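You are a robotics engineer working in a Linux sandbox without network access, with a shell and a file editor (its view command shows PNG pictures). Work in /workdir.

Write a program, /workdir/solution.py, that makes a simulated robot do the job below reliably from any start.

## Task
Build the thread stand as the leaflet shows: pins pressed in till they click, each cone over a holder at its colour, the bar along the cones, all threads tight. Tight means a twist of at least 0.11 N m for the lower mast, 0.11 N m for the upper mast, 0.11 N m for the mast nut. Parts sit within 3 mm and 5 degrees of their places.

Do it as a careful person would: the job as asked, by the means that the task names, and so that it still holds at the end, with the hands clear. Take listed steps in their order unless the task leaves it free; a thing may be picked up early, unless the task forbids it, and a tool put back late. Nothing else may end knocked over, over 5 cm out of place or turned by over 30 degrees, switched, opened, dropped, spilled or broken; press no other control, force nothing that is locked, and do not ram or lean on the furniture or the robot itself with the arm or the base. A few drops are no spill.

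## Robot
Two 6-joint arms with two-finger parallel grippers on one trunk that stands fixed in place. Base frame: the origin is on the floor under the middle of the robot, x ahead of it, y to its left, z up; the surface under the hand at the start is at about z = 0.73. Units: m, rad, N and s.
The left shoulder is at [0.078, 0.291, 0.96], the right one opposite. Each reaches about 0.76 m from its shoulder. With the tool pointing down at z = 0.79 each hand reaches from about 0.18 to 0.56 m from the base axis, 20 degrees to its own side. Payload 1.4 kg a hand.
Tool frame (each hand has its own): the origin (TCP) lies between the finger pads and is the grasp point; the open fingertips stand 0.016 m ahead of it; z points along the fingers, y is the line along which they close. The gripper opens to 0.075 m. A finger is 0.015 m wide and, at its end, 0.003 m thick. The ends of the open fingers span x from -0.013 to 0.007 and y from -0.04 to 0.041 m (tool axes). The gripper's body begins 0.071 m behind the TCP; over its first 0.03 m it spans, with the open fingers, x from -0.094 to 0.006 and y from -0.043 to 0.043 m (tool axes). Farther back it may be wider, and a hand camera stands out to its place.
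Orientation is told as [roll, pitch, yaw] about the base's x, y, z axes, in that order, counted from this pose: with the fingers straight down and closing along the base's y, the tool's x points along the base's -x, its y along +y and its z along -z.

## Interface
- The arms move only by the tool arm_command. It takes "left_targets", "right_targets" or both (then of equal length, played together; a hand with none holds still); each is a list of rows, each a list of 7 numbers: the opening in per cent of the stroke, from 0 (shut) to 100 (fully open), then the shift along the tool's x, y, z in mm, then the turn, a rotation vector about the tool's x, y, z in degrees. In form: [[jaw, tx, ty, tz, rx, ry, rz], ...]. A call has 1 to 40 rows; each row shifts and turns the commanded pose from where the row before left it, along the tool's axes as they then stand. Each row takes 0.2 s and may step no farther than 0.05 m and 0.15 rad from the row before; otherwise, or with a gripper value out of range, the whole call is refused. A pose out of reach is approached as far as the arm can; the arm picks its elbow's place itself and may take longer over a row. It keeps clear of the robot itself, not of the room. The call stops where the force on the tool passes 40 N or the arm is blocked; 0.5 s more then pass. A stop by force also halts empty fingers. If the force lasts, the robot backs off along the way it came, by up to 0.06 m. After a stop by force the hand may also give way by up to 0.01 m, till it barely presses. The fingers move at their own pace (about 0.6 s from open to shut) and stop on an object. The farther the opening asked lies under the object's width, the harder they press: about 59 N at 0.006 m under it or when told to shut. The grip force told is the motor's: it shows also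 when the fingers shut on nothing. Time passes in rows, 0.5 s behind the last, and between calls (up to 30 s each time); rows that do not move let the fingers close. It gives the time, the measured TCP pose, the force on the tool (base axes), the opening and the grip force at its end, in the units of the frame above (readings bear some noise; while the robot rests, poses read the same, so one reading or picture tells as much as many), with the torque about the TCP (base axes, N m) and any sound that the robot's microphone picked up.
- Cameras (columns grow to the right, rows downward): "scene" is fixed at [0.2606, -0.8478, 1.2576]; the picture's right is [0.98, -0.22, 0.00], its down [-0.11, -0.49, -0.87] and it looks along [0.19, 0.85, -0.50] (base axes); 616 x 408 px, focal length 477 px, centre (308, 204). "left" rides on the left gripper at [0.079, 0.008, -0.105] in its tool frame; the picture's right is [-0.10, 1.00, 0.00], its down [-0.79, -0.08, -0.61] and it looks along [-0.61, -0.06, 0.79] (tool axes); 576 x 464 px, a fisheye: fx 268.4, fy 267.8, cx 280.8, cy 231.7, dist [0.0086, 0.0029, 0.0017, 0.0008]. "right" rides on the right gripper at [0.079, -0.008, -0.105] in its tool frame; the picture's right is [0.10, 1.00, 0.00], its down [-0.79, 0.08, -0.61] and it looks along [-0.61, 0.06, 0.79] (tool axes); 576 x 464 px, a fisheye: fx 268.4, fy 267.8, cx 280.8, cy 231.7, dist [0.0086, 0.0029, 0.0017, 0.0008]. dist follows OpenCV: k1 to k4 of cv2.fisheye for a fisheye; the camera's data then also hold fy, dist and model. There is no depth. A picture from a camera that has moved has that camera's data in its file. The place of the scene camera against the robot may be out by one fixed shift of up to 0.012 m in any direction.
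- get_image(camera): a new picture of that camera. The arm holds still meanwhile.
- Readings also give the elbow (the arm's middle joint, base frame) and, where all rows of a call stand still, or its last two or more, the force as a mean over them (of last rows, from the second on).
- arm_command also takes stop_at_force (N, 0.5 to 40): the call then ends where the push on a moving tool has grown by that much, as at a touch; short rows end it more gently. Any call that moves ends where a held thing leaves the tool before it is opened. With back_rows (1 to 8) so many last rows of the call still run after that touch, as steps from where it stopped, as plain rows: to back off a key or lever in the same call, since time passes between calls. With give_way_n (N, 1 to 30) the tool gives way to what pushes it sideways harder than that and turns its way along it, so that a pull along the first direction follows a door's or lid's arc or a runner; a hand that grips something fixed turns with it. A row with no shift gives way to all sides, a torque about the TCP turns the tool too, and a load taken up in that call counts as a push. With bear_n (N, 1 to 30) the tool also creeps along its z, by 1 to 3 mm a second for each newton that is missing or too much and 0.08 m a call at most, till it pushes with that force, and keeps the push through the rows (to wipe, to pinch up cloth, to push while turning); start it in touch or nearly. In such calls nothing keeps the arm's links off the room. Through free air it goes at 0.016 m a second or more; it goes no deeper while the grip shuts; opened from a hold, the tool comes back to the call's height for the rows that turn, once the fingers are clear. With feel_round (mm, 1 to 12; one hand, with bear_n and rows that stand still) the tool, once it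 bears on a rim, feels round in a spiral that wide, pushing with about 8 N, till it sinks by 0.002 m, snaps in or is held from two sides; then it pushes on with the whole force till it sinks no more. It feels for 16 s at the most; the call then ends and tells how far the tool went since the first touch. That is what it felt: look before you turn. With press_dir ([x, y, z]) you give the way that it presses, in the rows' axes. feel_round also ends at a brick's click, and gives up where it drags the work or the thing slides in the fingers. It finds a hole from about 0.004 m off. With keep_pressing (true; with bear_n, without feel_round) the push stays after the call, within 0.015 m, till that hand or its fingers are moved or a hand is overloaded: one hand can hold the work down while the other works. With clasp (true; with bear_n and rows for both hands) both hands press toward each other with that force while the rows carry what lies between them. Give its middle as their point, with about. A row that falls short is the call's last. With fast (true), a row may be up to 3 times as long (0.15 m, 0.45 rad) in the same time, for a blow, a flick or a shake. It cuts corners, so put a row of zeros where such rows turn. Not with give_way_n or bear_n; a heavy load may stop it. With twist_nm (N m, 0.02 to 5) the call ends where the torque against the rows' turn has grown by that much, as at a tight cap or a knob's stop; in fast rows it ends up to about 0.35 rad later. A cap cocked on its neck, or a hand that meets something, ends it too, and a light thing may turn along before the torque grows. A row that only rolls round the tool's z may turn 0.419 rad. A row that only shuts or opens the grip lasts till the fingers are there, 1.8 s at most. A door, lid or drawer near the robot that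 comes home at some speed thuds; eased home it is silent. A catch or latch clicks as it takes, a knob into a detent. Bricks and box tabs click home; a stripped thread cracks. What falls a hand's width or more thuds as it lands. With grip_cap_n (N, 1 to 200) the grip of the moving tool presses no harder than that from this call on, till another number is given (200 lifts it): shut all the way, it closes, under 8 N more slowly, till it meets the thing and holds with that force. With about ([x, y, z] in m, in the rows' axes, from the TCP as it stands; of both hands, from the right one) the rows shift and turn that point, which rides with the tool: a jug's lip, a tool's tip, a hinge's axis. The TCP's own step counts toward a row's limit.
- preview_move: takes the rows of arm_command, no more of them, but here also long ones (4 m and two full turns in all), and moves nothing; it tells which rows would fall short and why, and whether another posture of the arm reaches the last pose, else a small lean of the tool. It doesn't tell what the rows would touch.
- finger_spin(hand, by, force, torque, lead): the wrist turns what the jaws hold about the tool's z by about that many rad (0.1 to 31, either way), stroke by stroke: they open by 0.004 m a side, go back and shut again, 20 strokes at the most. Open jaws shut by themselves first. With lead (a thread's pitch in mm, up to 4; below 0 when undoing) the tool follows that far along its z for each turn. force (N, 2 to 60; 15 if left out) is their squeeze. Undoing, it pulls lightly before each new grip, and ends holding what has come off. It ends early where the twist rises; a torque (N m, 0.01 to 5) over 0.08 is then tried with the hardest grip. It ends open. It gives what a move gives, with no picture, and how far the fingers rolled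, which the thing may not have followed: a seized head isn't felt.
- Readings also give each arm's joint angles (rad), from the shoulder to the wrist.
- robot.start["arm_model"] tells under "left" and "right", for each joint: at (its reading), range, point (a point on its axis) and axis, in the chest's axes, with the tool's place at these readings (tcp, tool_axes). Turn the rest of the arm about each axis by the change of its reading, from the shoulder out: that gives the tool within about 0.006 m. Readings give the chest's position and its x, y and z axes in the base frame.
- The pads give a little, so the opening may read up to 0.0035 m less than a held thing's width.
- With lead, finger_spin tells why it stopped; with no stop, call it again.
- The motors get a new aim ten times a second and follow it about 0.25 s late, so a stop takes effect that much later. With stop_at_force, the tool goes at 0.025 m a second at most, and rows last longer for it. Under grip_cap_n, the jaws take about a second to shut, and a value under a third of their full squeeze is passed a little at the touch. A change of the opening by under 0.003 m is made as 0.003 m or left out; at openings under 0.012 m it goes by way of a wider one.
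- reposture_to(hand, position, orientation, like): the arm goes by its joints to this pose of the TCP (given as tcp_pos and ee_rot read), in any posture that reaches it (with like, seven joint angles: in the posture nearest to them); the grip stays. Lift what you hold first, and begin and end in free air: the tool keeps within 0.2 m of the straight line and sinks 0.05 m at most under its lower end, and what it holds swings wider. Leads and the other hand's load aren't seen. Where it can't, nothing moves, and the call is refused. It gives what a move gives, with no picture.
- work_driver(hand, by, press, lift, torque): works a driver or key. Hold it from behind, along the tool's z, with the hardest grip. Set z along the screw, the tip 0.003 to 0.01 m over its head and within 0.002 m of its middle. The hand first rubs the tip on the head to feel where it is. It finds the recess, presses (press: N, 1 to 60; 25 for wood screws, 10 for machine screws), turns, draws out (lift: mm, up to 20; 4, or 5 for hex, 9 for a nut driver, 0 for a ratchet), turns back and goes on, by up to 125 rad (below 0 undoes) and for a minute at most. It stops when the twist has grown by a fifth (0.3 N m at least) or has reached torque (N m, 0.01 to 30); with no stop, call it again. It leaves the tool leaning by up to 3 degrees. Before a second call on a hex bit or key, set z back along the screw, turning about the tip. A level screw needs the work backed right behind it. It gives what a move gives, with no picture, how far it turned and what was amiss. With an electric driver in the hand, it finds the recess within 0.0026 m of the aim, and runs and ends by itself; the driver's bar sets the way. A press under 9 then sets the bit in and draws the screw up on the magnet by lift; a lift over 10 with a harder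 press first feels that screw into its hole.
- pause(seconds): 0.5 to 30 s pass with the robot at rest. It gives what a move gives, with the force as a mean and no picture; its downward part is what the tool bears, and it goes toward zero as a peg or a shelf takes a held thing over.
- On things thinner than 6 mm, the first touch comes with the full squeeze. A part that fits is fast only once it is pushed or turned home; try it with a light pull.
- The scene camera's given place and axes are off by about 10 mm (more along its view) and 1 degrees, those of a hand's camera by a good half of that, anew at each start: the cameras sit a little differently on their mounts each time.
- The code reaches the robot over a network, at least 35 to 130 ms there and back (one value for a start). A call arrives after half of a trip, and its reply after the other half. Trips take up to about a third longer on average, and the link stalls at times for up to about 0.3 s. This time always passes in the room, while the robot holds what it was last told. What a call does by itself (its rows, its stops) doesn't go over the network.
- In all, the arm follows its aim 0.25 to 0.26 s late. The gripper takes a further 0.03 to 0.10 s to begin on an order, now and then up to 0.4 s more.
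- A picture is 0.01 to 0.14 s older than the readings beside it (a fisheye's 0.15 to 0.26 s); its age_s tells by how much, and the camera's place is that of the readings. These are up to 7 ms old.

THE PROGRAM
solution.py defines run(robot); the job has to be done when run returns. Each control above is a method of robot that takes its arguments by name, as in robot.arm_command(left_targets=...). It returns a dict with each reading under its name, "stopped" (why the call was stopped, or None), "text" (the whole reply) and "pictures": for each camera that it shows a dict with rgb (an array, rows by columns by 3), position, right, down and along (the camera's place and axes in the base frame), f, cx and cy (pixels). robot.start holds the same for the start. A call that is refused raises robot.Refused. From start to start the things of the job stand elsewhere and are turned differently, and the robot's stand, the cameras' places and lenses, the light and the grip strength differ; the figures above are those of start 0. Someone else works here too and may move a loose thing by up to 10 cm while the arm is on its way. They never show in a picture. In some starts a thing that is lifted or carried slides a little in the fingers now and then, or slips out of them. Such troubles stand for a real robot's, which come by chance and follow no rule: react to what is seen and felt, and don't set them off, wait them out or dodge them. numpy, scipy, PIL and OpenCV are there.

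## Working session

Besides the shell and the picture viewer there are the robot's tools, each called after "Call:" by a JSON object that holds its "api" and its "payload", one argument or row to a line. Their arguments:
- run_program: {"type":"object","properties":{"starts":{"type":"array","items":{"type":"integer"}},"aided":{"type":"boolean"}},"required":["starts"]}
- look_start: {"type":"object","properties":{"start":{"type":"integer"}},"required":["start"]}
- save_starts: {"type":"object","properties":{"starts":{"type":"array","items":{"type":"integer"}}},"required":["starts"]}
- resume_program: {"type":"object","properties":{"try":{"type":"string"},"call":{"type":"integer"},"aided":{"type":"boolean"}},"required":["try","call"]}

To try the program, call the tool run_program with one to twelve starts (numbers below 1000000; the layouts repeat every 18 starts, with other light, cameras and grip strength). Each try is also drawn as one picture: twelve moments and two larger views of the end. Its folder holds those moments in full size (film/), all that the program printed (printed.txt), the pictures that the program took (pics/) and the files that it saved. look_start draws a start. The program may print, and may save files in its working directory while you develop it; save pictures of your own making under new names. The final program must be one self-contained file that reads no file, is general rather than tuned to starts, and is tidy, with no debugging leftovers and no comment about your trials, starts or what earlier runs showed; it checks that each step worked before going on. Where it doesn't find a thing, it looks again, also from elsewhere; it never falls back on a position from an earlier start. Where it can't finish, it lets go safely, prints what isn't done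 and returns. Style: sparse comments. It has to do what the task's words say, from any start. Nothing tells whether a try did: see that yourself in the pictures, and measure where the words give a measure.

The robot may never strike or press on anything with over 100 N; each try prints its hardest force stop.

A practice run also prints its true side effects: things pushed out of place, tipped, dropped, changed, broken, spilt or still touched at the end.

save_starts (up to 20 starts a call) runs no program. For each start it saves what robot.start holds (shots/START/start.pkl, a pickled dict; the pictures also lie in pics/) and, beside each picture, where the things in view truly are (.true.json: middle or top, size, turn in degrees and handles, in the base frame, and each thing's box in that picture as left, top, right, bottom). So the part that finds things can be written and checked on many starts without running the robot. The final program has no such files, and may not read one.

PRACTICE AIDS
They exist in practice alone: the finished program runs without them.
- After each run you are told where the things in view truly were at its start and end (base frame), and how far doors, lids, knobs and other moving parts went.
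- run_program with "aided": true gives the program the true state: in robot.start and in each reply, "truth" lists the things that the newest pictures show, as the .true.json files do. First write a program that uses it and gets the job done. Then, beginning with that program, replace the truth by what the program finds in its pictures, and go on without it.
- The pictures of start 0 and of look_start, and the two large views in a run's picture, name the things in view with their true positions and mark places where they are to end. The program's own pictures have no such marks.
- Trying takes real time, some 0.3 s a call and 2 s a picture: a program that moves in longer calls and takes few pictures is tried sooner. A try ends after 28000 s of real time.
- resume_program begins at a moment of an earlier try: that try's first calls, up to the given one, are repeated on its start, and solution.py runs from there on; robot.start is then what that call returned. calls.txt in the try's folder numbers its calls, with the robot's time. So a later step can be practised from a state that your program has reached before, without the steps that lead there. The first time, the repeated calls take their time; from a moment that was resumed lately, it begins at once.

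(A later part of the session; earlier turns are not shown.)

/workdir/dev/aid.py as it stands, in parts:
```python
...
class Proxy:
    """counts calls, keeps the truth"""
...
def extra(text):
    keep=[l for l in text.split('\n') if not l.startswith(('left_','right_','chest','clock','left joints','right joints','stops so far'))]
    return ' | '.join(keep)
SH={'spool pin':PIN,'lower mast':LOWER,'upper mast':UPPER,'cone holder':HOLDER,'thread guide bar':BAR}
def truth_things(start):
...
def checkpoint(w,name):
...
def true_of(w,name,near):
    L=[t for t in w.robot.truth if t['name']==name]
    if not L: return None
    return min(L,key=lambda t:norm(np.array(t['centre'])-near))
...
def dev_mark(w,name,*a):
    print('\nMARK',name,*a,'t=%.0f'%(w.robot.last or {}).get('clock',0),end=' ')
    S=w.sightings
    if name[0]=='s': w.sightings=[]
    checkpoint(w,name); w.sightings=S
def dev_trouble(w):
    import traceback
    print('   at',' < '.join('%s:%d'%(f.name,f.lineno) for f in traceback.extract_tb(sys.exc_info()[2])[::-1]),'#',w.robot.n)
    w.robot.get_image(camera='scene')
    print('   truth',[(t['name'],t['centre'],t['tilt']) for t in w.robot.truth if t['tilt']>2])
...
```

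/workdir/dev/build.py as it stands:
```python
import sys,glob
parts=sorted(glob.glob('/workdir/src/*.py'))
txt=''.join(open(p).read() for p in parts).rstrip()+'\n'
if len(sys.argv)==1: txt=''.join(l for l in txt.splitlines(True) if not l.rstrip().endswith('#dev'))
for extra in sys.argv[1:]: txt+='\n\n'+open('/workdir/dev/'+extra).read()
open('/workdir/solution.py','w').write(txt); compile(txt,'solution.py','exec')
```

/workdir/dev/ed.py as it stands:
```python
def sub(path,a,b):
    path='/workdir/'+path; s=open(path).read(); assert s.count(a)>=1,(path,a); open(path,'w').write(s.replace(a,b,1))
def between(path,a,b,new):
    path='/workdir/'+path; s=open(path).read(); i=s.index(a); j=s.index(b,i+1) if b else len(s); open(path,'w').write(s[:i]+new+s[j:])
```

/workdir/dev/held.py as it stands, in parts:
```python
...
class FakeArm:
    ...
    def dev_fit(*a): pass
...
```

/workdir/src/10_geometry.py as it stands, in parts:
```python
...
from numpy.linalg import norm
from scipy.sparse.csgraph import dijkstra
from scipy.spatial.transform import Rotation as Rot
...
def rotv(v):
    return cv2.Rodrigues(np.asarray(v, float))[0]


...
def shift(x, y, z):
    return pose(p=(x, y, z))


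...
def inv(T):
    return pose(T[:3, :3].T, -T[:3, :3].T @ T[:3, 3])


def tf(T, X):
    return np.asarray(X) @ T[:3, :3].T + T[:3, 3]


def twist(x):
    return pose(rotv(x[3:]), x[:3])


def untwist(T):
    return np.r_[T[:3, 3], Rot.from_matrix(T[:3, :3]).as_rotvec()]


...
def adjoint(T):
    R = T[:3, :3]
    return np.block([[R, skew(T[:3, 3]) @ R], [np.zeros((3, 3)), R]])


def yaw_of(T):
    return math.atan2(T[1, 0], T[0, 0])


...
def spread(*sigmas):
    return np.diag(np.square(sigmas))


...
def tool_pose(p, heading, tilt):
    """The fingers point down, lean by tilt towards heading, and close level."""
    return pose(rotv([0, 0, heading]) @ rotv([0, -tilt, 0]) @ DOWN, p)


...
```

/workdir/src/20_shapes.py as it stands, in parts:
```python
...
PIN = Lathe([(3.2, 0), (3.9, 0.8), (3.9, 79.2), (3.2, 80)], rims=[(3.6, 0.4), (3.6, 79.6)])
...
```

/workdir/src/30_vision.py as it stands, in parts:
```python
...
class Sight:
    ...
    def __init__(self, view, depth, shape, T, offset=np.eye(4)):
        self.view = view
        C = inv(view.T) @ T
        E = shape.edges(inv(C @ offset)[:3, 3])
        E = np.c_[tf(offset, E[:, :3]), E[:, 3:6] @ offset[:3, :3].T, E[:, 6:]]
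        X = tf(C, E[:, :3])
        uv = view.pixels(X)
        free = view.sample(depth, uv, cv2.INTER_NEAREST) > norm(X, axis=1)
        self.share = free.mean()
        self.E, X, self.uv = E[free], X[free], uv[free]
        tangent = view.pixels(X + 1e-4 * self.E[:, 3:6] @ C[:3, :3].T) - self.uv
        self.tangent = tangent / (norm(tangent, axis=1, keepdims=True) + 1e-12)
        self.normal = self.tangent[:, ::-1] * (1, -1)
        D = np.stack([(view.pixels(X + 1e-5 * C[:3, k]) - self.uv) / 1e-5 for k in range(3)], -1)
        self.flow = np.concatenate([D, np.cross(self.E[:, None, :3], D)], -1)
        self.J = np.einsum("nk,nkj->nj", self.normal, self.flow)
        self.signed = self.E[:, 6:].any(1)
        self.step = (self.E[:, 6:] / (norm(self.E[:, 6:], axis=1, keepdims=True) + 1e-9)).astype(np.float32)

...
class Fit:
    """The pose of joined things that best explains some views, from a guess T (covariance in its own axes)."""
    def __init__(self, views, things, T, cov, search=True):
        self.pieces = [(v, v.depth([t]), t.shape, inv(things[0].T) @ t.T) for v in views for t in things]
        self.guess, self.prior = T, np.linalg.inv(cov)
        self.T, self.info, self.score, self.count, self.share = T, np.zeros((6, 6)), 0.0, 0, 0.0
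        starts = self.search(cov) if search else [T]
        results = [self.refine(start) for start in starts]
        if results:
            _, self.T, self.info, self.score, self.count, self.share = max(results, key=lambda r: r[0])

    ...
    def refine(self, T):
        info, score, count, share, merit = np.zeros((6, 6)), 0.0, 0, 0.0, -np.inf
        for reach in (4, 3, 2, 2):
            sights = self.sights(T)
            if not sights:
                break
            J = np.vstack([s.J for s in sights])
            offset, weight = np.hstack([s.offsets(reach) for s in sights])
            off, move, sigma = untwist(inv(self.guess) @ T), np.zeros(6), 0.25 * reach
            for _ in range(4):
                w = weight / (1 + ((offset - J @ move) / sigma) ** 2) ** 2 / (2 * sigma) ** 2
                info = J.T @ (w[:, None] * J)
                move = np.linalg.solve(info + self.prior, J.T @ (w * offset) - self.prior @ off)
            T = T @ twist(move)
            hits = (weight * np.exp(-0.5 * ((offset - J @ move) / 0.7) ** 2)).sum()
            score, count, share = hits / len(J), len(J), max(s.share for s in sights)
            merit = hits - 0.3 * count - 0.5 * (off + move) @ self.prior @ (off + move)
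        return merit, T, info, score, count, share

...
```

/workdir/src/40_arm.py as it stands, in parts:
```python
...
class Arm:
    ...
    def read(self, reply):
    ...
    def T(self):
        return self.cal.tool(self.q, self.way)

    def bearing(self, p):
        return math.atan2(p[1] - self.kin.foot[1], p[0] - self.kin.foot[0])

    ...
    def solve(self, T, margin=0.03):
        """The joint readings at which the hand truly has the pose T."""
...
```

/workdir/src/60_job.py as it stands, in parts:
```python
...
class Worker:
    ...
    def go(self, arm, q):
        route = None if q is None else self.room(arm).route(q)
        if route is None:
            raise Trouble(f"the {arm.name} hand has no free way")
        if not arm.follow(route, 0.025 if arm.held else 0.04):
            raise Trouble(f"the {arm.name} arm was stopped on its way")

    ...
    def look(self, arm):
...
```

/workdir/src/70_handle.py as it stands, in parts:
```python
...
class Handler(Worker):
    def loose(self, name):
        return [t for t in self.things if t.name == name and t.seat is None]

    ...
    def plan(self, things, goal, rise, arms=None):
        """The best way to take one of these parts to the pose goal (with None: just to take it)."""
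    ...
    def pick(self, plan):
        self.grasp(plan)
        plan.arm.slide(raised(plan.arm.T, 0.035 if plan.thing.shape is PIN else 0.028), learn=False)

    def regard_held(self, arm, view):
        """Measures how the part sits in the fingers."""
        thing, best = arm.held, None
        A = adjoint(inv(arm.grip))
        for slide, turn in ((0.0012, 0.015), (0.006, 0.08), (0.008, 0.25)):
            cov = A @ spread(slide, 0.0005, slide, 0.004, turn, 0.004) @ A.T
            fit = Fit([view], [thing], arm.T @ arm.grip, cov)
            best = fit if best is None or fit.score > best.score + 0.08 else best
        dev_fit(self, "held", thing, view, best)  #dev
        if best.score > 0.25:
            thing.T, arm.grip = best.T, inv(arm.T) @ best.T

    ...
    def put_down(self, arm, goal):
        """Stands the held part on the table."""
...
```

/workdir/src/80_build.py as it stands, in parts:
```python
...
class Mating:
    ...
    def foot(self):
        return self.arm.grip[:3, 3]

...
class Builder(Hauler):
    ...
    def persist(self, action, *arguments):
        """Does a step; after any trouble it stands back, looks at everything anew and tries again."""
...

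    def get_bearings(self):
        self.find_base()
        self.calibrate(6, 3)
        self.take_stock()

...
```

View /tmp/a.png

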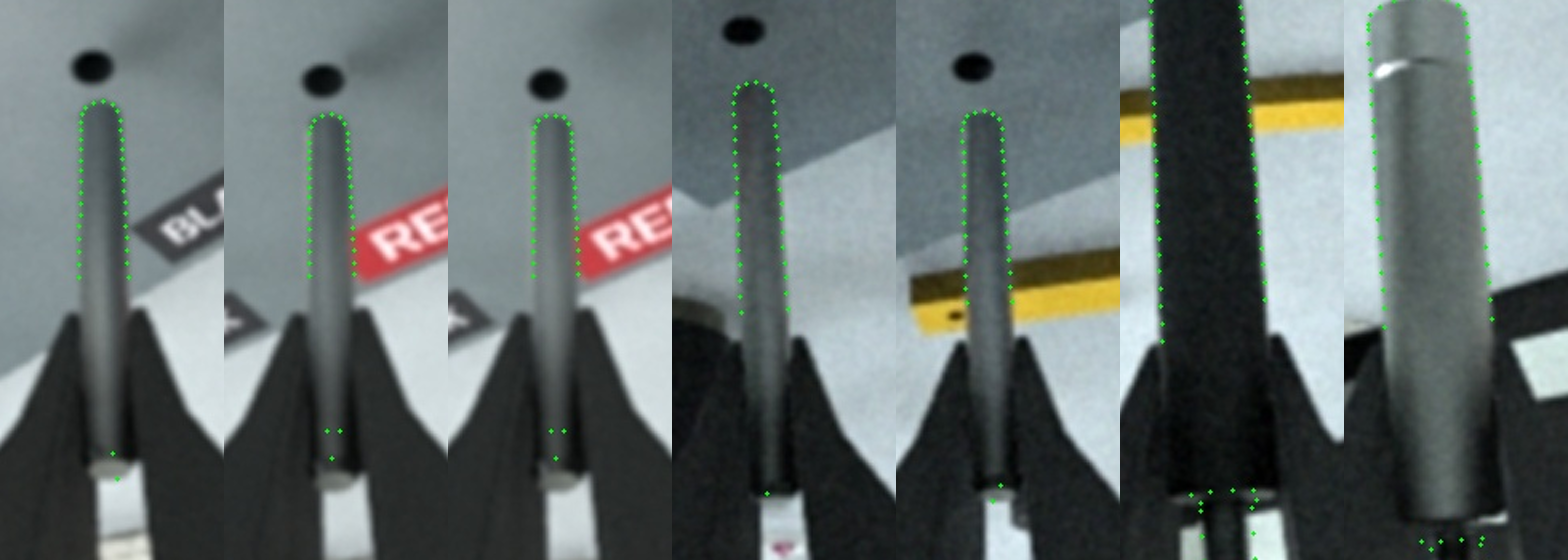

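```bash
cd /workdir; cat > dev/e16.py <<'E'
def rel(w,arm,thing,tag):
    v=w.look(arm); T=arm.T@arm.grip
    c=tf(T,(0,0,thing.shape.height/2)); tr=true_of(w,thing.name,c)
    if tr is None: print(tag,'none',end='; '); return
    d=rotv([0,0,-yaw_of(T)])@(np.array(tr['centre'])-c)*1e3
    print(tag,d.round().astype(int),'t%d'%tr['tilt'],'w%.1f'%(arm.width*1e3),end='; ')
def run(robot):
    global OVER; OVER=False
    import io,contextlib
    w=Builder(Proxy(robot)); buf=io.StringIO()
    with contextlib.redirect_stdout(buf):
        w.persist(w.get_bearings); dev_mark(w,'bearings')
    open('survey.txt','w').write(buf.getvalue())
    first={(t['name'],tuple(t['centre'])) for t in w.robot.known.values()}
    for name in ['red thread cone','cone holder','blue thread cone','thread guide bar','cone holder','spool pin']:
        try:
            with contextlib.redirect_stdout(buf):
                parts=w.loose(name); plan=w.plan(parts,None,0)
                if plan.arm is None: continue
                home=plan.thing.T; w.pick(plan)
            arm,thing=plan.arm,plan.thing; print('\n',name[:10],'#%d'%w.robot.n,end=' ')
            rel(w,arm,thing,'up')
            side=np.sign(arm.kin.foot[1])
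            for k,p in enumerate([(.36,.1*side,1.0),(.36,.3*side,1.02)]):
                w.go(arm,arm.solve(tool_pose(p,arm.bearing(p),0.45))); rel(w,arm,thing,'c%d'%k)
            if thing.shape is not PIN:
                with contextlib.redirect_stdout(buf): w.put_down(arm,home)
        except Trouble as t:
            print('\nTROUBLE',t,w.robot.n,'|',extra(w.left.text)[:200],'|',extra(w.right.text)[:200]); dev_trouble(w); checkpoint(w,'trouble'); break
    open('all.txt','w').write(buf.getvalue())
    os.system('true'); 
    print('\n'.join(l for l in buf.getvalue().split('\n') if l.startswith(('#','Trouble'))))
E
python3 dev/build.py aid.py e16.py
```

```text
(no output)
```

Call:
{"api": "run_program", "payload": {
  "starts": [100,101,102,103,104,105,106,107],
  "aided": true
}}

```text
start 100: the program ran to its end; ended at 285 s after 175 calls; force stops 0; side effects: cone pin is still touched; picture: runs/029_start100/film.png
truly, at the start (base frame, m): cone stand base middle [0.611, -0.138, 0.749], turned -97.0 degrees; cone holder middle [0.401, 0.356, 0.748], turned 136.0 degrees; brown thread cone middle [0.428, -0.504, 0.785], turned 141.0 degrees; cone holder middle [0.319, 0.336, 0.748], turned 33.0 degrees; blue thread cone middle [0.332, -0.325, 0.785], turned -4.0 degrees; cone holder middle [0.339, 0.228, 0.748], turned -112.0 degrees; black thread cone middle [0.434, -0.318, 0.785], turned -62.0 degrees; cone holder middle [0.336, -0.027, 0.748], turned 138.0 degrees; red thread cone middle [0.331, -0.45, 0.785], turned -30.0 degrees; thread guide bar middle [0.439, -0.083, 0.736], turned -91.0 degrees; spool pin middle [0.484, 0.247, 0.776], turned -2.0 degrees; spool pin middle [0.483, 0.203, 0.776], turned -2.0 degrees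; spool pin middle [0.482, 0.159, 0.776], turned -2.0 degrees; spool pin middle [0.48, 0.115, 0.776], turned -2.0 degrees; lower mast middle [0.64, 0.226, 0.807], turned 14.0 degrees; upper mast middle [0.655, 0.168, 0.804], turned 14.0 degrees
truly, at the end (base frame, m): cone stand base middle [0.611, -0.138, 0.749], turned -97.0 degrees; cone holder middle [0.401, 0.356, 0.748], turned 136.0 degrees; brown thread cone middle [0.428, -0.504, 0.785], turned 141.0 degrees; cone holder middle [0.319, 0.336, 0.748], turned 33.0 degrees; blue thread cone middle [0.332, -0.325, 0.785], turned -4.0 degrees; cone holder middle [0.344, 0.225, 0.748], turned -112.0 degrees; black thread cone middle [0.434, -0.318, 0.785], turned -62.0 degrees; cone holder middle [0.336, -0.027, 0.748], turned 138.0 degrees; red thread cone middle [0.331, -0.452, 0.785], turned -30.0 degrees; thread guide bar middle [0.443, -0.085, 0.736], turned -91.0 degrees; spool pin middle [0.484, 0.247, 0.776], turned -2.0 degrees; spool pin middle [0.483, 0.203, 0.776], turned -2.0 degrees; spool pin middle [0.481, 0.159, 0.776], turned -2.0 degrees; spool pin middle [0.375, 0.294, 0.993], turned 21.0 degrees; lower mast middle [0.64, 0.226, 0.807], turned 14.0 degrees; upper mast middle [0.655, 0.168, 0.804], turned 14.0 degrees

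 red thread #71 up [ 3 -2 -1] t1 w45.0; c0 [ 3 -7  0] t6 w45.0; c1 [ 3 -3  0] t5 w45.0; 
 cone holde #91 up [12  0  0] t0 w40.6; c0 [9 4 1] t6 w40.6; c1 [11 -5  1] t6 w40.6; 
 blue threa #110 up [ 3 -3 -1] t0 w45.1; c0 [ 3 -7  0] t5 w45.1; c1 [ 3 -3  0] t6 w45.0; 
 thread gui #134 up [ 5  8 -1] t2 w16.8; c0 [10  1 -2] t5 w16.8; c1 [12 -5 -1] t6 w16.8; 
 cone holde #152 up [13 -1  0] t0 w39.8; c0 [10  3  1] t6 w39.8; c1 [12 -4  0] t5 w39.8; 
 spool pin #170 up [14 -1 -1] t1 w6.6; c0 [10  3  0] t5 w6.6; c1 [13 -4 -1] t6 w6.6;

start 101: the program ran to its end; ended at 345 s after 206 calls; force stops 0; side effects: cone pin is still touched; picture: runs/029_start101/film.png
truly, at the start (base frame, m): cone stand base middle [0.653, -0.156, 0.749], turned 97.0 degrees; cone holder middle [0.476, 0.373, 0.748], turned 99.0 degrees; brown thread cone middle [0.587, -0.513, 0.785], turned -13.0 degrees; cone holder middle [0.371, 0.23, 0.748], turned -66.0 degrees; blue thread cone middle [0.385, -0.272, 0.785], turned -179.0 degrees; cone holder middle [0.346, 0.129, 0.748], turned -4.0 degrees; black thread cone middle [0.437, -0.36, 0.785], turned -130.0 degrees; cone holder middle [0.479, 0.043, 0.748], turned -180.0 degrees; red thread cone middle [0.426, -0.501, 0.785], turned 125.0 degrees; thread guide bar middle [0.541, -0.091, 0.736], turned -93.0 degrees; spool pin middle [0.451, 0.278, 0.776], turned 35.0 degrees; spool pin middle [0.476, 0.241, 0.776], turned 35.0 degrees; spool pin middle [0.501, 0.205, 0.776], turned 35.0 degrees; spool pin middle [0.527, 0.169, 0.776], turned 35.0 degrees; lower mast middle [0.703, 0.264, 0.807], turned 5.0 degrees; upper mast middle [0.709, 0.204, 0.804], turned 5.0 degrees
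truly, at the end (base frame, m): cone stand base middle [0.653, -0.156, 0.749], turned 97.0 degrees; cone holder middle [0.476, 0.373, 0.748], turned 99.0 degrees; brown thread cone middle [0.587, -0.513, 0.785], turned -13.0 degrees; cone holder middle [0.371, 0.23, 0.748], turned -66.0 degrees; blue thread cone middle [0.386, -0.272, 0.785], turned -179.0 degrees; cone holder middle [0.346, 0.129, 0.748], turned -4.0 degrees; black thread cone middle [0.437, -0.36, 0.785], turned -130.0 degrees; cone holder middle [0.475, 0.046, 0.748], turned -180.0 degrees; red thread cone middle [0.428, -0.502, 0.785], turned 125.0 degrees; thread guide bar middle [0.541, -0.092, 0.736], turned -92.0 degrees; spool pin middle [0.451, 0.278, 0.776], turned 35.0 degrees; spool pin middle [0.476, 0.242, 0.776], turned 35.0 degrees; spool pin middle [0.501, 0.205, 0.776], turned 35.0 degrees; spool pin middle [0.354, 0.303, 0.992], turned 52.0 degrees; lower mast middle [0.703, 0.264, 0.807], turned 5.0 degrees; upper mast middle [0.709, 0.204, 0.804], turned 5.0 degrees

 red thread #98 up [ 3 13 -2] t1 w44.2; c0 [ 3  4 -1] t5 w44.2; c1 [ 4  7 -1] t5 w44.2; 
 cone holde #118 up [-8  7 -2] t1 w40.5; c0 [-8  2 -3] t6 w40.5; c1 [-10   6  -2] t6 w40.5; 
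 blue threa #137 up [ 6  6 -2] t1 w44.7; c0 [ 3  3 -2] t5 w44.7; c1 [ 5  6 -1] t6 w44.7; 
 thread gui #155 up [10 -1 -2] t1 w16.7; c0 [ 4  4 -2] t4 w16.7; c1 [ 5  7 -2] t6 w16.7; 
 cone holde #178 up [-11   7   0] t0 w41.6; c0 [-10   1  -2] t6 w41.6; c1 [-12   6   0] t6 w41.6; 
 spool pin #201 up [-9  8 -1] t0 w6.6; c0 [-6  1 -3] t6 w6.6; c1 [-8  6 -2] t6 w6.6;

start 102: the program ran to its end; ended at 288 s after 170 calls; force stops 0; side effects: cone pin is still touched; picture: runs/029_start102/film.png
truly, at the start (base frame, m): cone stand base middle [0.455, 0.005, 0.749], turned 95.0 degrees; cone holder middle [0.261, 0.479, 0.748], turned 17.0 degrees; brown thread cone middle [0.378, -0.368, 0.785], turned 78.0 degrees; cone holder middle [0.262, 0.305, 0.748], turned 122.0 degrees; blue thread cone middle [0.248, -0.215, 0.785], turned 0.0 degrees; cone holder middle [0.258, 0.226, 0.748], turned 122.0 degrees; black thread cone middle [0.5, -0.25, 0.785], turned 138.0 degrees; cone holder middle [0.302, 0.135, 0.748], turned -122.0 degrees; red thread cone middle [0.338, -0.467, 0.785], turned 128.0 degrees; thread guide bar middle [0.321, -0.101, 0.736], turned -91.0 degrees; spool pin middle [0.337, 0.437, 0.776], turned 9.0 degrees; spool pin middle [0.344, 0.394, 0.776], turned 9.0 degrees; spool pin middle [0.351, 0.35, 0.776], turned 9.0 degrees; spool pin middle [0.358, 0.307, 0.776], turned 9.0 degrees; lower mast middle [0.489, 0.345, 0.807], turned 20.0 degrees; upper mast middle [0.51, 0.289, 0.804], turned 20.0 degrees
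truly, at the end (base frame, m): cone stand base middle [0.455, 0.005, 0.749], turned 95.0 degrees; cone holder middle [0.261, 0.479, 0.748], turned 17.0 degrees; brown thread cone middle [0.378, -0.368, 0.785], turned 78.0 degrees; cone holder middle [0.262, 0.305, 0.748], turned 122.0 degrees; blue thread cone middle [0.248, -0.215, 0.785], turned 0.0 degrees; cone holder middle [0.258, 0.226, 0.748], turned 122.0 degrees; black thread cone middle [0.5, -0.25, 0.785], turned 138.0 degrees; cone holder middle [0.299, 0.137, 0.748], turned -121.0 degrees; red thread cone middle [0.337, -0.468, 0.785], turned 128.0 degrees; thread guide bar middle [0.321, -0.101, 0.736], turned -90.0 degrees; spool pin middle [0.337, 0.437, 0.776], turned 9.0 degrees; spool pin middle [0.344, 0.394, 0.776], turned 9.0 degrees; spool pin middle [0.351, 0.35, 0.776], turned 9.0 degrees; spool pin middle [0.365, 0.296, 0.995], turned 7.0 degrees; lower mast middle [0.489, 0.345, 0.807], turned 20.0 degrees; upper mast middle [0.51, 0.289, 0.804], turned 20.0 degrees

 red thread #68 up [ 2  1 -2] t1 w44.2; c0 [-1 -3  1] t6 w44.1; c1 [ 1 -2 -1] t5 w44.1; 
 cone holde #87 up [ 2  0 -1] t1 w40.6; c0 [ 2 -1  0] t5 w40.6; c1 [ 1 -2  0] t6 w40.6; 
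 blue threa #106 up [ 0 -4  0] t0 w45.0; c0 [ 0 -3  1] t6 w45.0; c1 [ 2 -2 -1] t6 w45.0; 
 thread gui #128 up [ 1  3 -1] t1 w16.9; c0 [ 2 -2  0] t5 w16.9; c1 [ 1 -3  0] t6 w16.9; 
 cone holde #146 up [ 2 -1  0] t0 w40.4; c0 [ 2 -1  1] t6 w40.4; c1 [ 0 -3  1] t6 w40.4; 
 spool pin #165 up [ 1 -3  0] t0 w6.8; c0 [ 2 -1  0] t6 w6.8; c1 [ 1 -2  0] t7 w6.8;

start 103: the program ran to its end; ended at 324 s after 193 calls; force stops 0; side effects: cone pin is still touched; picture: runs/029_start103/film.png
truly, at the start (base frame, m): cone stand base middle [0.531, -0.088, 0.749], turned -93.0 degrees; cone holder middle [0.334, 0.346, 0.748], turned 78.0 degrees; brown thread cone middle [0.61, -0.383, 0.785], turned 88.0 degrees; cone holder middle [0.334, 0.22, 0.748], turned -81.0 degrees; blue thread cone middle [0.371, -0.382, 0.785], turned 87.0 degrees; cone holder middle [0.323, 0.086, 0.748], turned -41.0 degrees; black thread cone middle [0.485, -0.386, 0.785], turned -76.0 degrees; cone holder middle [0.333, -0.004, 0.748], turned 147.0 degrees; red thread cone middle [0.456, -0.562, 0.785], turned -8.0 degrees; thread guide bar middle [0.413, -0.153, 0.736], turned -98.0 degrees; spool pin middle [0.435, 0.284, 0.776], turned 12.0 degrees; spool pin middle [0.444, 0.241, 0.776], turned 12.0 degrees; spool pin middle [0.453, 0.198, 0.776], turned 12.0 degrees; spool pin middle [0.462, 0.155, 0.776], turned 12.0 degrees; lower mast middle [0.635, 0.267, 0.807], turned 2.0 degrees; upper mast middle [0.638, 0.207, 0.804], turned 2.0 degrees
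truly, at the end (base frame, m): cone stand base middle [0.531, -0.088, 0.749], turned -93.0 degrees; cone holder middle [0.334, 0.346, 0.748], turned 78.0 degrees; brown thread cone middle [0.61, -0.383, 0.785], turned 88.0 degrees; cone holder middle [0.337, 0.215, 0.748], turned -91.0 degrees; blue thread cone middle [0.371, -0.381, 0.785], turned 87.0 degrees; cone holder middle [0.323, 0.086, 0.748], turned -41.0 degrees; black thread cone middle [0.485, -0.386, 0.785], turned -76.0 degrees; cone holder middle [0.333, -0.004, 0.748], turned 147.0 degrees; red thread cone middle [0.459, -0.561, 0.785], turned -8.0 degrees; thread guide bar middle [0.415, -0.155, 0.736], turned -98.0 degrees; spool pin middle [0.435, 0.284, 0.776], turned 12.0 degrees; spool pin middle [0.444, 0.241, 0.776], turned 12.0 degrees; spool pin middle [0.453, 0.198, 0.776], turned 12.0 degrees; spool pin middle [0.365, 0.304, 0.995], turned 33.0 degrees; lower mast middle [0.635, 0.267, 0.807], turned 2.0 degrees; upper mast middle [0.638, 0.207, 0.804], turned 2.0 degrees

 red thread #87 up [ 8 14 -2] t1 w45.0; c0 [10 -2  1] t5 w45.0; c1 [11  4  0] t6 w45.0; 
 cone holde #107 up [4 5 0] t0 w40.3; c0 [3 7 2] t6 w40.3; c1 [3 4 2] t6 w40.3; 
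 blue threa #127 up [11 10 -1] t0 w43.6; c0 [ 9 -2  1] t6 w43.6; c1 [11  4  1] t6 w43.6; 
 thread gui #150 up [-6 11 -1] t1 w16.9; c0 [3 7 0] t4 w16.9; c1 [3 5 0] t4 w16.9; 
 cone holde #168 up [4 5 0] t0 w38.9; c0 [3 7 1] t6 w38.9; c1 [2 3 1] t6 w38.9; 
 spool pin #188 up [5 8 0] t0 w6.8; c0 [4 6 1] t6 w6.8; c1 [3 3 1] t6 w6.8;

start 104: the program ran to its end; ended at 102 s after 65 calls; force stops 0; side effects: none; picture: runs/029_start104/film.png
truly, at the start (base frame, m): cone stand base middle [0.569, -0.099, 0.749], turned -94.0 degrees; cone holder middle [0.389, 0.39, 0.748], turned -67.0 degrees; brown thread cone middle [0.493, -0.456, 0.785], turned -121.0 degrees; cone holder middle [0.387, 0.268, 0.748], turned -116.0 degrees; blue thread cone middle [0.354, -0.266, 0.785], turned 84.0 degrees; cone holder middle [0.374, 0.168, 0.748], turned -144.0 degrees; black thread cone middle [0.589, -0.351, 0.785], turned -88.0 degrees; cone holder middle [0.449, 0.065, 0.748], turned 116.0 degrees; red thread cone middle [0.391, -0.393, 0.785], turned -104.0 degrees; thread guide bar middle [0.43, -0.182, 0.736], turned -84.0 degrees; spool pin middle [0.487, 0.296, 0.776], turned 9.0 degrees; spool pin middle [0.494, 0.253, 0.776], turned 9.0 degrees; spool pin middle [0.5, 0.209, 0.776], turned 9.0 degrees; spool pin middle [0.507, 0.166, 0.776], turned 9.0 degrees; lower mast middle [0.691, 0.266, 0.807], turned 19.0 degrees; upper mast middle [0.711, 0.209, 0.804], turned 19.0 degrees
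truly, at the end (base frame, m): cone stand base middle [0.569, -0.099, 0.749], turned -94.0 degrees; cone holder middle [0.389, 0.39, 0.748], turned -67.0 degrees; brown thread cone middle [0.493, -0.456, 0.785], turned -121.0 degrees; cone holder middle [0.387, 0.268, 0.748], turned -116.0 degrees; blue thread cone middle [0.354, -0.266, 0.785], turned 84.0 degrees; cone holder middle [0.374, 0.168, 0.748], turned -144.0 degrees; black thread cone middle [0.589, -0.351, 0.785], turned -88.0 degrees; cone holder middle [0.449, 0.065, 0.748], turned 116.0 degrees; red thread cone middle [0.399, -0.49, 0.785], turned -113.0 degrees; thread guide bar middle [0.43, -0.182, 0.736], turned -84.0 degrees; spool pin middle [0.487, 0.296, 0.776], turned 9.0 degrees; spool pin middle [0.494, 0.253, 0.776], turned 9.0 degrees; spool pin middle [0.5, 0.209, 0.776], turned 9.0 degrees; spool pin middle [0.507, 0.166, 0.776], turned 9.0 degrees; lower mast middle [0.691, 0.266, 0.807], turned 19.0 degrees; upper mast middle [0.711, 0.209, 0.804], turned 19.0 degrees

TROUBLE the red thread cone has been moved 64 |  | 
   at check_things:1362 < grasp:1473 < pick:1491 < run:2137 # 64
   truth []
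checkpoint trouble call 65 real 88 cpu 18

start 105: the program ran to its end; ended at 278 s after 171 calls; force stops 0; side effects: cone pin is still touched; picture: runs/029_start105/film.png
truly, at the start (base frame, m): cone stand base middle [0.618, 0.011, 0.749], turned -101.0 degrees; cone holder middle [0.421, 0.48, 0.748], turned -137.0 degrees; brown thread cone middle [0.594, -0.316, 0.785], turned 132.0 degrees; cone holder middle [0.408, 0.37, 0.748], turned -68.0 degrees; blue thread cone middle [0.398, -0.208, 0.785], turned -123.0 degrees; cone holder middle [0.414, 0.295, 0.748], turned -164.0 degrees; black thread cone middle [0.499, -0.32, 0.785], turned -76.0 degrees; cone holder middle [0.374, 0.094, 0.748], turned -92.0 degrees; red thread cone middle [0.399, -0.304, 0.785], turned 98.0 degrees; thread guide bar middle [0.437, 0.051, 0.736], turned -96.0 degrees; spool pin middle [0.523, 0.42, 0.776], turned 5.0 degrees; spool pin middle [0.527, 0.377, 0.776], turned 5.0 degrees; spool pin middle [0.532, 0.333, 0.776], turned 5.0 degrees; spool pin middle [0.536, 0.289, 0.776], turned 5.0 degrees; lower mast middle [0.611, 0.326, 0.807], turned 14.0 degrees; upper mast middle [0.626, 0.267, 0.804], turned 14.0 degrees
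truly, at the end (base frame, m): cone stand base middle [0.618, 0.011, 0.749], turned -101.0 degrees; cone holder middle [0.421, 0.48, 0.748], turned -137.0 degrees; brown thread cone middle [0.594, -0.316, 0.785], turned 132.0 degrees; cone holder middle [0.408, 0.37, 0.748], turned -68.0 degrees; blue thread cone middle [0.399, -0.207, 0.785], turned -123.0 degrees; cone holder middle [0.414, 0.295, 0.748], turned -164.0 degrees; black thread cone middle [0.499, -0.32, 0.785], turned -76.0 degrees; cone holder middle [0.37, 0.094, 0.748], turned -92.0 degrees; red thread cone middle [0.398, -0.304, 0.785], turned 98.0 degrees; thread guide bar middle [0.439, 0.052, 0.736], turned -96.0 degrees; spool pin middle [0.523, 0.42, 0.776], turned 5.0 degrees; spool pin middle [0.527, 0.377, 0.776], turned 5.0 degrees; spool pin middle [0.531, 0.333, 0.776], turned 5.0 degrees; spool pin middle [0.359, 0.299, 0.995], turned 6.0 degrees; lower mast middle [0.611, 0.326, 0.807], turned 14.0 degrees; upper mast middle [0.626, 0.267, 0.804], turned 14.0 degrees

 red thread #68 up [-4  1 -1] t1 w43.7; c0 [-3  3 -1] t6 w43.7; c1 [-4  2 -1] t5 w43.7; 
 cone holde #87 up [-4 -1  0] t0 w40.7; c0 [-4 -1  0] t6 w40.7; c1 [-4  1 -1] t6 w40.7; 
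 blue threa #107 up [-2  3 -1] t0 w43.3; c0 [-2  3 -1] t6 w43.3; c1 [-3  2 -1] t7 w43.3; 
 thread gui #126 up [1 3 0] t1 w16.7; c0 [-1  4  0] t5 w16.7; c1 [-3  1  0] t5 w16.7; 
 cone holde #148 up [-5 -1  0] t0 w40.7; c0 [-4 -2 -1] t6 w40.7; c1 [-4  0 -1] t6 w40.7; 
 spool pin #166 up [-4  0  0] t0 w6.8; c0 [-3 -2  1] t6 w6.8; c1 [-2  1 -1] t6 w6.8;

start 106: the program ran to its end; ended at 310 s after 177 calls; force stops 0; side effects: cone pin is still touched; picture: runs/029_start106/film.png
truly, at the start (base frame, m): cone stand base middle [0.517, 0.079, 0.749], turned 86.0 degrees; cone holder middle [0.354, 0.397, 0.748], turned 9.0 degrees; brown thread cone middle [0.512, -0.383, 0.785], turned -161.0 degrees; cone holder middle [0.251, 0.375, 0.748], turned 55.0 degrees; blue thread cone middle [0.271, -0.137, 0.785], turned 173.0 degrees; cone holder middle [0.314, 0.298, 0.748], turned -64.0 degrees; black thread cone middle [0.339, -0.233, 0.785], turned -37.0 degrees; cone holder middle [0.301, 0.203, 0.748], turned 84.0 degrees; red thread cone middle [0.361, -0.329, 0.785], turned -157.0 degrees; thread guide bar middle [0.389, 0.091, 0.736], turned -88.0 degrees; spool pin middle [0.435, 0.485, 0.776], turned 2.0 degrees; spool pin middle [0.437, 0.441, 0.776], turned 2.0 degrees; spool pin middle [0.439, 0.397, 0.776], turned 2.0 degrees; spool pin middle [0.441, 0.353, 0.776], turned 2.0 degrees; lower mast middle [0.585, 0.433, 0.807], turned 8.0 degrees; upper mast middle [0.593, 0.374, 0.804], turned 8.0 degrees
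truly, at the end (base frame, m): cone stand base middle [0.517, 0.079, 0.749], turned 86.0 degrees; cone holder middle [0.347, 0.397, 0.748], turned 9.0 degrees; brown thread cone middle [0.512, -0.383, 0.785], turned -161.0 degrees; cone holder middle [0.251, 0.375, 0.748], turned 55.0 degrees; blue thread cone middle [0.272, -0.135, 0.785], turned 173.0 degrees; cone holder middle [0.314, 0.298, 0.748], turned -64.0 degrees; black thread cone middle [0.339, -0.233, 0.785], turned -37.0 degrees; cone holder middle [0.301, 0.203, 0.748], turned 84.0 degrees; red thread cone middle [0.363, -0.329, 0.785], turned -157.0 degrees; thread guide bar middle [0.391, 0.09, 0.736], turned -88.0 degrees; spool pin middle [0.435, 0.485, 0.776], turned 2.0 degrees; spool pin middle [0.437, 0.441, 0.776], turned 2.0 degrees; spool pin middle [0.438, 0.397, 0.776], turned 2.0 degrees; spool pin middle [0.363, 0.305, 0.993], turned -5.0 degrees; lower mast middle [0.585, 0.433, 0.807], turned 8.0 degrees; upper mast middle [0.593, 0.374, 0.804], turned 8.0 degrees

 red thread #69 up [14  9 -2] t1 w45.4; c0 [ 9 -1  0] t5 w45.4; c1 [13  7 -1] t5 w45.4; 
 cone holde #88 up [-3  5  1] t1 w39.4; c0 [1 7 1] t6 w39.4; c1 [-2  4  1] t6 w39.4; 
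 blue threa #110 up [ 1 12 -1] t0 w45.1; c0 [-1  6  0] t6 w45.1; c1 [-2  5  0] t6 w45.1; 
 thread gui #134 up [ 7 -6 -1] t1 w17.0; c0 [11  1 -2] t5 w17.0; c1 [14  8 -2] t5 w17.0; 
 cone holde #154 up [-2  5  0] t0 w40.0; c0 [1 7 0] t6 w40.0; c1 [-1  5  0] t6 w40.0; 
 spool pin #172 up [ 0  8 -1] t0 w6.7; c0 [ 1  7 -1] t6 w6.7; c1 [ 0  6 -1] t6 w6.7;

start 107: the program ran to its end; ended at 142 s after 84 calls; force stops 0; side effects: none; picture: runs/029_start107/film.png
truly, at the start (base frame, m): cone stand base middle [0.548, -0.019, 0.749], turned -88.0 degrees; cone holder middle [0.394, 0.377, 0.748], turned 52.0 degrees; brown thread cone middle [0.509, -0.409, 0.785], turned 96.0 degrees; cone holder middle [0.321, 0.255, 0.748], turned -73.0 degrees; blue thread cone middle [0.394, -0.309, 0.785], turned -55.0 degrees; cone holder middle [0.343, 0.144, 0.748], turned 63.0 degrees; black thread cone middle [0.589, -0.299, 0.785], turned 112.0 degrees; cone holder middle [0.332, 0.045, 0.748], turned 104.0 degrees; red thread cone middle [0.403, -0.468, 0.785], turned 135.0 degrees; thread guide bar middle [0.434, -0.07, 0.736], turned -96.0 degrees; spool pin middle [0.424, 0.293, 0.776], turned 8.0 degrees; spool pin middle [0.431, 0.25, 0.776], turned 8.0 degrees; spool pin middle [0.437, 0.206, 0.776], turned 8.0 degrees; spool pin middle [0.444, 0.163, 0.776], turned 8.0 degrees; lower mast middle [0.679, 0.285, 0.807], turned -19.0 degrees; upper mast middle [0.66, 0.228, 0.804], turned -19.0 degrees
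truly, at the end (base frame, m): cone stand base middle [0.548, -0.019, 0.749], turned -88.0 degrees; brown thread cone middle [0.509, -0.409, 0.785], turned 96.0 degrees; cone holder middle [0.321, 0.255, 0.748], turned -73.0 degrees; blue thread cone middle [0.394, -0.309, 0.785], turned -55.0 degrees; cone holder middle [0.343, 0.144, 0.748], turned 63.0 degrees; black thread cone middle [0.589, -0.299, 0.785], turned 112.0 degrees; cone holder middle [0.332, 0.045, 0.748], turned 104.0 degrees; red thread cone middle [0.402, -0.469, 0.785], turned 135.0 degrees; thread guide bar middle [0.434, -0.07, 0.736], turned -96.0 degrees; spool pin middle [0.424, 0.293, 0.776], turned 8.0 degrees; spool pin middle [0.431, 0.25, 0.776], turned 8.0 degrees; spool pin middle [0.437, 0.206, 0.776], turned 8.0 degrees; spool pin middle [0.444, 0.163, 0.776], turned 8.0 degrees; lower mast middle [0.679, 0.285, 0.807], turned -19.0 degrees; upper mast middle [0.66, 0.228, 0.804], turned -19.0 degrees; mast nut middle [0.322, -0.046, 0.741], turned 25.0 degrees

 red thread #68 up [-2  8 -1] t1 w44.0; c0 [-1  7  1] t6 w44.0; c1 [-2  6  0] t6 w44.0; 
TROUBLE the cone holder isn't where it was 83 |  | 
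   at sight:1463 < grasp:1474 < pick:1491 < run:2137 # 83
   truth []
checkpoint trouble call 84 real 112 cpu 19
```

```bash
cd /workdir; cat dev/ed.py
python3 - <<'E'
exec(open('dev/ed.py').read())
f='src/30_vision.py'
sub(f,'''        self.J = np.einsum("nk,nkj->nj", self.normal, self.flow)
''','''        self.J = np.einsum("nk,nkj->nj", self.normal, self.flow)
        self.upright = np.abs(self.E[:, 5]) > 0.5
''')
sub(f,'''        info, score, count, share, merit = np.zeros((6, 6)), 0.0, 0, 0.0, -np.inf
''','''        """Least squares on the edges; a seventh unknown is how much blur swells the upright outlines."""
        info, score, count, share, merit = np.zeros((7, 7)), 0.0, 0, 0.0, -np.inf
        prior = block_diag(self.prior, 0.4 ** -2)
''')
sub(f,'''            J = np.vstack([s.J for s in sights])
            offset, weight''','''            J = np.vstack([np.c_[s.J, s.upright] for s in sights])
            offset, weight''')
sub(f,"off, move, sigma = untwist(inv(self.guess) @ T), np.zeros(6), 0.25 * reach","off, move, sigma = np.r_[untwist(inv(self.guess) @ T), 0], np.zeros(7), 0.25 * reach")
sub(f,"move = np.linalg.solve(info + self.prior, J.T @ (w * offset) - self.prior @ off)","move = np.linalg.solve(info + prior, J.T @ (w * offset) - prior @ off)")
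sub(f,"T = T @ twist(move)\n","T = T @ twist(move[:6])\n")
sub(f,"merit = hits - 0.3 * count - 0.5 * (off + move) @ self.prior @ (off + move)\n        return merit, T, info, score, count, share","merit = hits - 0.3 * count - 0.5 * (off + move) @ prior @ (off + move)\n        return merit, T, info[:6, :6], score, count, share")
sub(f,"_, self.T, self.info, self.score","self.merit, self.T, self.info, self.score")
sub(f,"        self.T, self.info, self.score, self.count, self.share = T, np.zeros((6, 6)), 0.0, 0, 0.0\n","        self.merit, self.T, self.info, self.score, self.count, self.share = -np.inf, T, np.zeros((6, 6)), 0.0, 0, 0.0\n")
sub('src/10_geometry.py',"from scipy.sparse","from scipy.linalg import block_diag\nfrom scipy.sparse")
f='src/70_handle.py'
between(f,'        thing, best = arm.held, None\n','        dev_fit(self, "held"','''        thing, best = arm.held, None
        for slide, turn in ((0, 0.01), (0.004, 0.01), (0, 0.08), (0.005, 0.2)):
            A = adjoint(inv(arm.grip))
            cov = A @ spread(0.001, 0.0005, 0.001, 0.004, turn, 0.004) @ A.T + spread(0, 0, slide, 0, 0, 0)
            fit = Fit([view], [thing], arm.T @ arm.grip @ shift(0, 0, -slide), cov)
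            best = fit if best is None or fit.merit > best.merit + 1.5 + 0.01 * fit.count else best
''')
E
sed -n '/def regard_held/,/def release/p' src/70_handle.py; python3 dev/held.py runs/028_start37 runs/028_start48
```

```text
def sub(path,a,b):
    path='/workdir/'+path; s=open(path).read(); assert s.count(a)>=1,(path,a); open(path,'w').write(s.replace(a,b,1))
def between(path,a,b,new):
    path='/workdir/'+path; s=open(path).read(); i=s.index(a); j=s.index(b,i+1) if b else len(s); open(path,'w').write(s[:i]+new+s[j:])
    def regard_held(self, arm, view):
        """Measures how the part sits in the fingers."""
        thing, best = arm.held, None
        for slide, turn in ((0, 0.01), (0.004, 0.01), (0, 0.08), (0.005, 0.2)):
            A = adjoint(inv(arm.grip))
            cov = A @ spread(0.001, 0.0005, 0.001, 0.004, turn, 0.004) @ A.T + spread(0, 0, slide, 0, 0, 0)
            fit = Fit([view], [thing], arm.T @ arm.grip @ shift(0, 0, -slide), cov)
            best = fit if best is None or fit.merit > best.merit + 1.5 + 0.01 * fit.count else best
        dev_fit(self, "held", thing, view, best)  #dev
        if best.score > 0.25:
            thing.T, arm.grip = best.T, inv(arm.T) @ best.T

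    def release(self, arm):
185 spool pin    0.62 first [ 4.7 -2.3 -4.1] | [0 0 0] [0 0 0] [0 0 0] [0 0 0] [ 4 -4 -3] [-4  4  4] [0 0 0]
225 spool pin    0.50 first [ 8.9 -6.1 -7.7] | [0 0 0] [0 0 0] [0 1 0] [ 3 -4 -3] [ 5 -6 -3] [ 1 -1 -1] [ 2 -3 -1]
246 spool pin    0.35 first [ 0.3 -0.1 -0.1] | [0 0 0] [0 0 0] [0 0 0] [0 0 0] [ 4 -5 -3] [ 1 -2 -2] [ 2 -3 -1]
274 spool pin    0.35 first [ 0.5  0.2 -0.1] | [0 0 0] [0 0 0] [0 1 0] [0 0 0] [ 4 -4 -3] [0 0 0] [1 0 0]
306 lower mast   0.74 first [ 0.3 -0.7 -0.2] | [0 0 0] [0 0 0] [0 0 0] [0 0 0] [0 0 0] [0 0 0] [0 0 0]
372 upper mast   0.86 first [ 0.5  4.4 -0.1] | [0 0 0] [0 0 0] [0 0 0] [-4  2  3] [ 1  0 -1] [-3 -3  2] [1 0 0]
441 cone holder  0.35 first [-1.1  0.1  1.3] | [0 0 0] [0 0 0] [0 0 0] [0 0 0] [0 0 0] [0 0 0] [0 0 0]
462 cone holder  0.74 first [-1.1 -0.3 -0. ] | [0 0 0] [0 0 0] [0 0 0] [0 0 0] [0 0 0] [-1  0  0] [0 0 0]
486 cone holder  0.62 first [ 0.1  7.1 -0. ] | [0 0 0] [0 0 0] [0 0 0] [0 0 0] [0 0 0] [-1  3  2] [1 0 0]
533 brown thread 0.62 first [-1.1  0.8  0.2] | [0 0 0] [0 0 0] [0 0 0] [0 0 0] [0 0 0] [0 0 0] [0 0 0]
551 brown thread 0.35 first [-0.3  0.5 -0. ] | [0 0 0] [0 0 0] [0 0 0] [0 0 0] [0 0 0] [ 0  0 -1] [ 0  1 -1]
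569 blue thread  0.35 first [-0.1 -0.7 -0. ] | [-1  1  0] [-1  2  0] [0 1 0] [ 1  0 -1] [ 1  1 -1] [-1  2 -1] [ 0  2 -1]
589 blue thread  0.74 first [-1.4 -0.3  0.3] | [ 0 -2  0] [ 0 -2  0] [ 0 -2  0] [ 0 -2  0] [ 1 -1 -1] [ 0 -2  0] [ 0 -2  0]
609 black thread 0.62 first [-0.9  0.3  0.2] | [0 0 0] [0 0 0] [0 0 0] [0 0 0] [0 0 0] [0 0 0] [0 0 0]
631 red thread c 0.35 first [ 0.5  0.3 -0.3] | [0 1 0] [0 0 0] [0 0 0] [0 0 0] [0 0 0] [ 0  1 -1] [0 0 0]
652 thread guide 0.35 first [-1.  -1.2  0.3] | [-1  1  0] [0 0 0] [0 0 0] [0 0 0] [0 0 0] [0 0 0] [ 1 -1  0]
673 mast nut     0.50 first [-2.7  4.5  9. ] | [0 0 0] [0 0 0] [0 0 0] [0 0 1] [0 0 0] [0 0 0] [1 0 0]
111 spool pin    0.62 first [ 4.5 -2.8 -3.9] | [0 0 0] [0 0 0] [0 0 0] [0 0 0] [ 4 -4 -3] [0 0 0] [ 2 -2 -1]
133 spool pin    0.35 first [ 4.1 -4.3 -3.7] | [ 1 -2 -1] [0 0 0] [0 1 0] [0 0 0] [ 4 -6 -3] [ 1 -2 -1] [ 2 -3 -1]
158 spool pin    0.35 first [ 0.2  0.1 -0.1] | [ 2 -3 -2] [0 0 0] [-1  1  0] [ 2 -3 -2] [ 4 -5 -3] [ 2 -2 -2] [ 3 -3 -1]
181 spool pin    0.35 first [ 6.2 -3.1 -5.1] | [ 0 -1  0] [0 0 0] [0 0 0] [0 0 0] [ 4 -6 -3] [-3  4  2] [ 1 -2  0]
217 spool pin    0.35 first [ 3.9 -0.1 -3.2] | [ 0 -1  0] [ 0 -1  0] [ 0 -1  0] [0 0 0] [ 4 -6 -3] [ 0 -1 -1] [ 1 -1  0]
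253 spool pin    0.35 first [ 3.8 -0.1 -3.1] | [ 0 -1  0] [ 0 -1  0] [ 1 -1  0] [0 0 0] [ 4 -6 -3] [-2  3  2] [ 1 -1  0]
287 spool pin    0.35 first [ 4.2 -0.4 -3.6] | [0 0 0] [0 0 0] [0 0 0] [0 0 0] [ 4 -6 -3] [-3  4  3] [ 0 -1  0]
312 spool pin    0.35 first [ 4.2 -0.2 -3.5] | [ 0 -1  0] [ 0 -1  0] [0 0 0] [0 0 0] [ 4 -6 -3] [0 0 0] [ 2 -3 -1]
345 spool pin    0.35 first [ 3.7 -0.  -3. ] | [ 0 -1  0] [ 0 -1  0] [ 1 -1  0] [0 0 0] [ 4 -5 -3] [-2  4  2] [ 1 -1  0]
363 spool pin    0.35 first [ 5.5 -2.8 -4.7] | [-1  2  0] [0 0 0] [0 1 0] [0 0 0] [ 4 -6 -3] [-3  4  2] [0 0 0]
```

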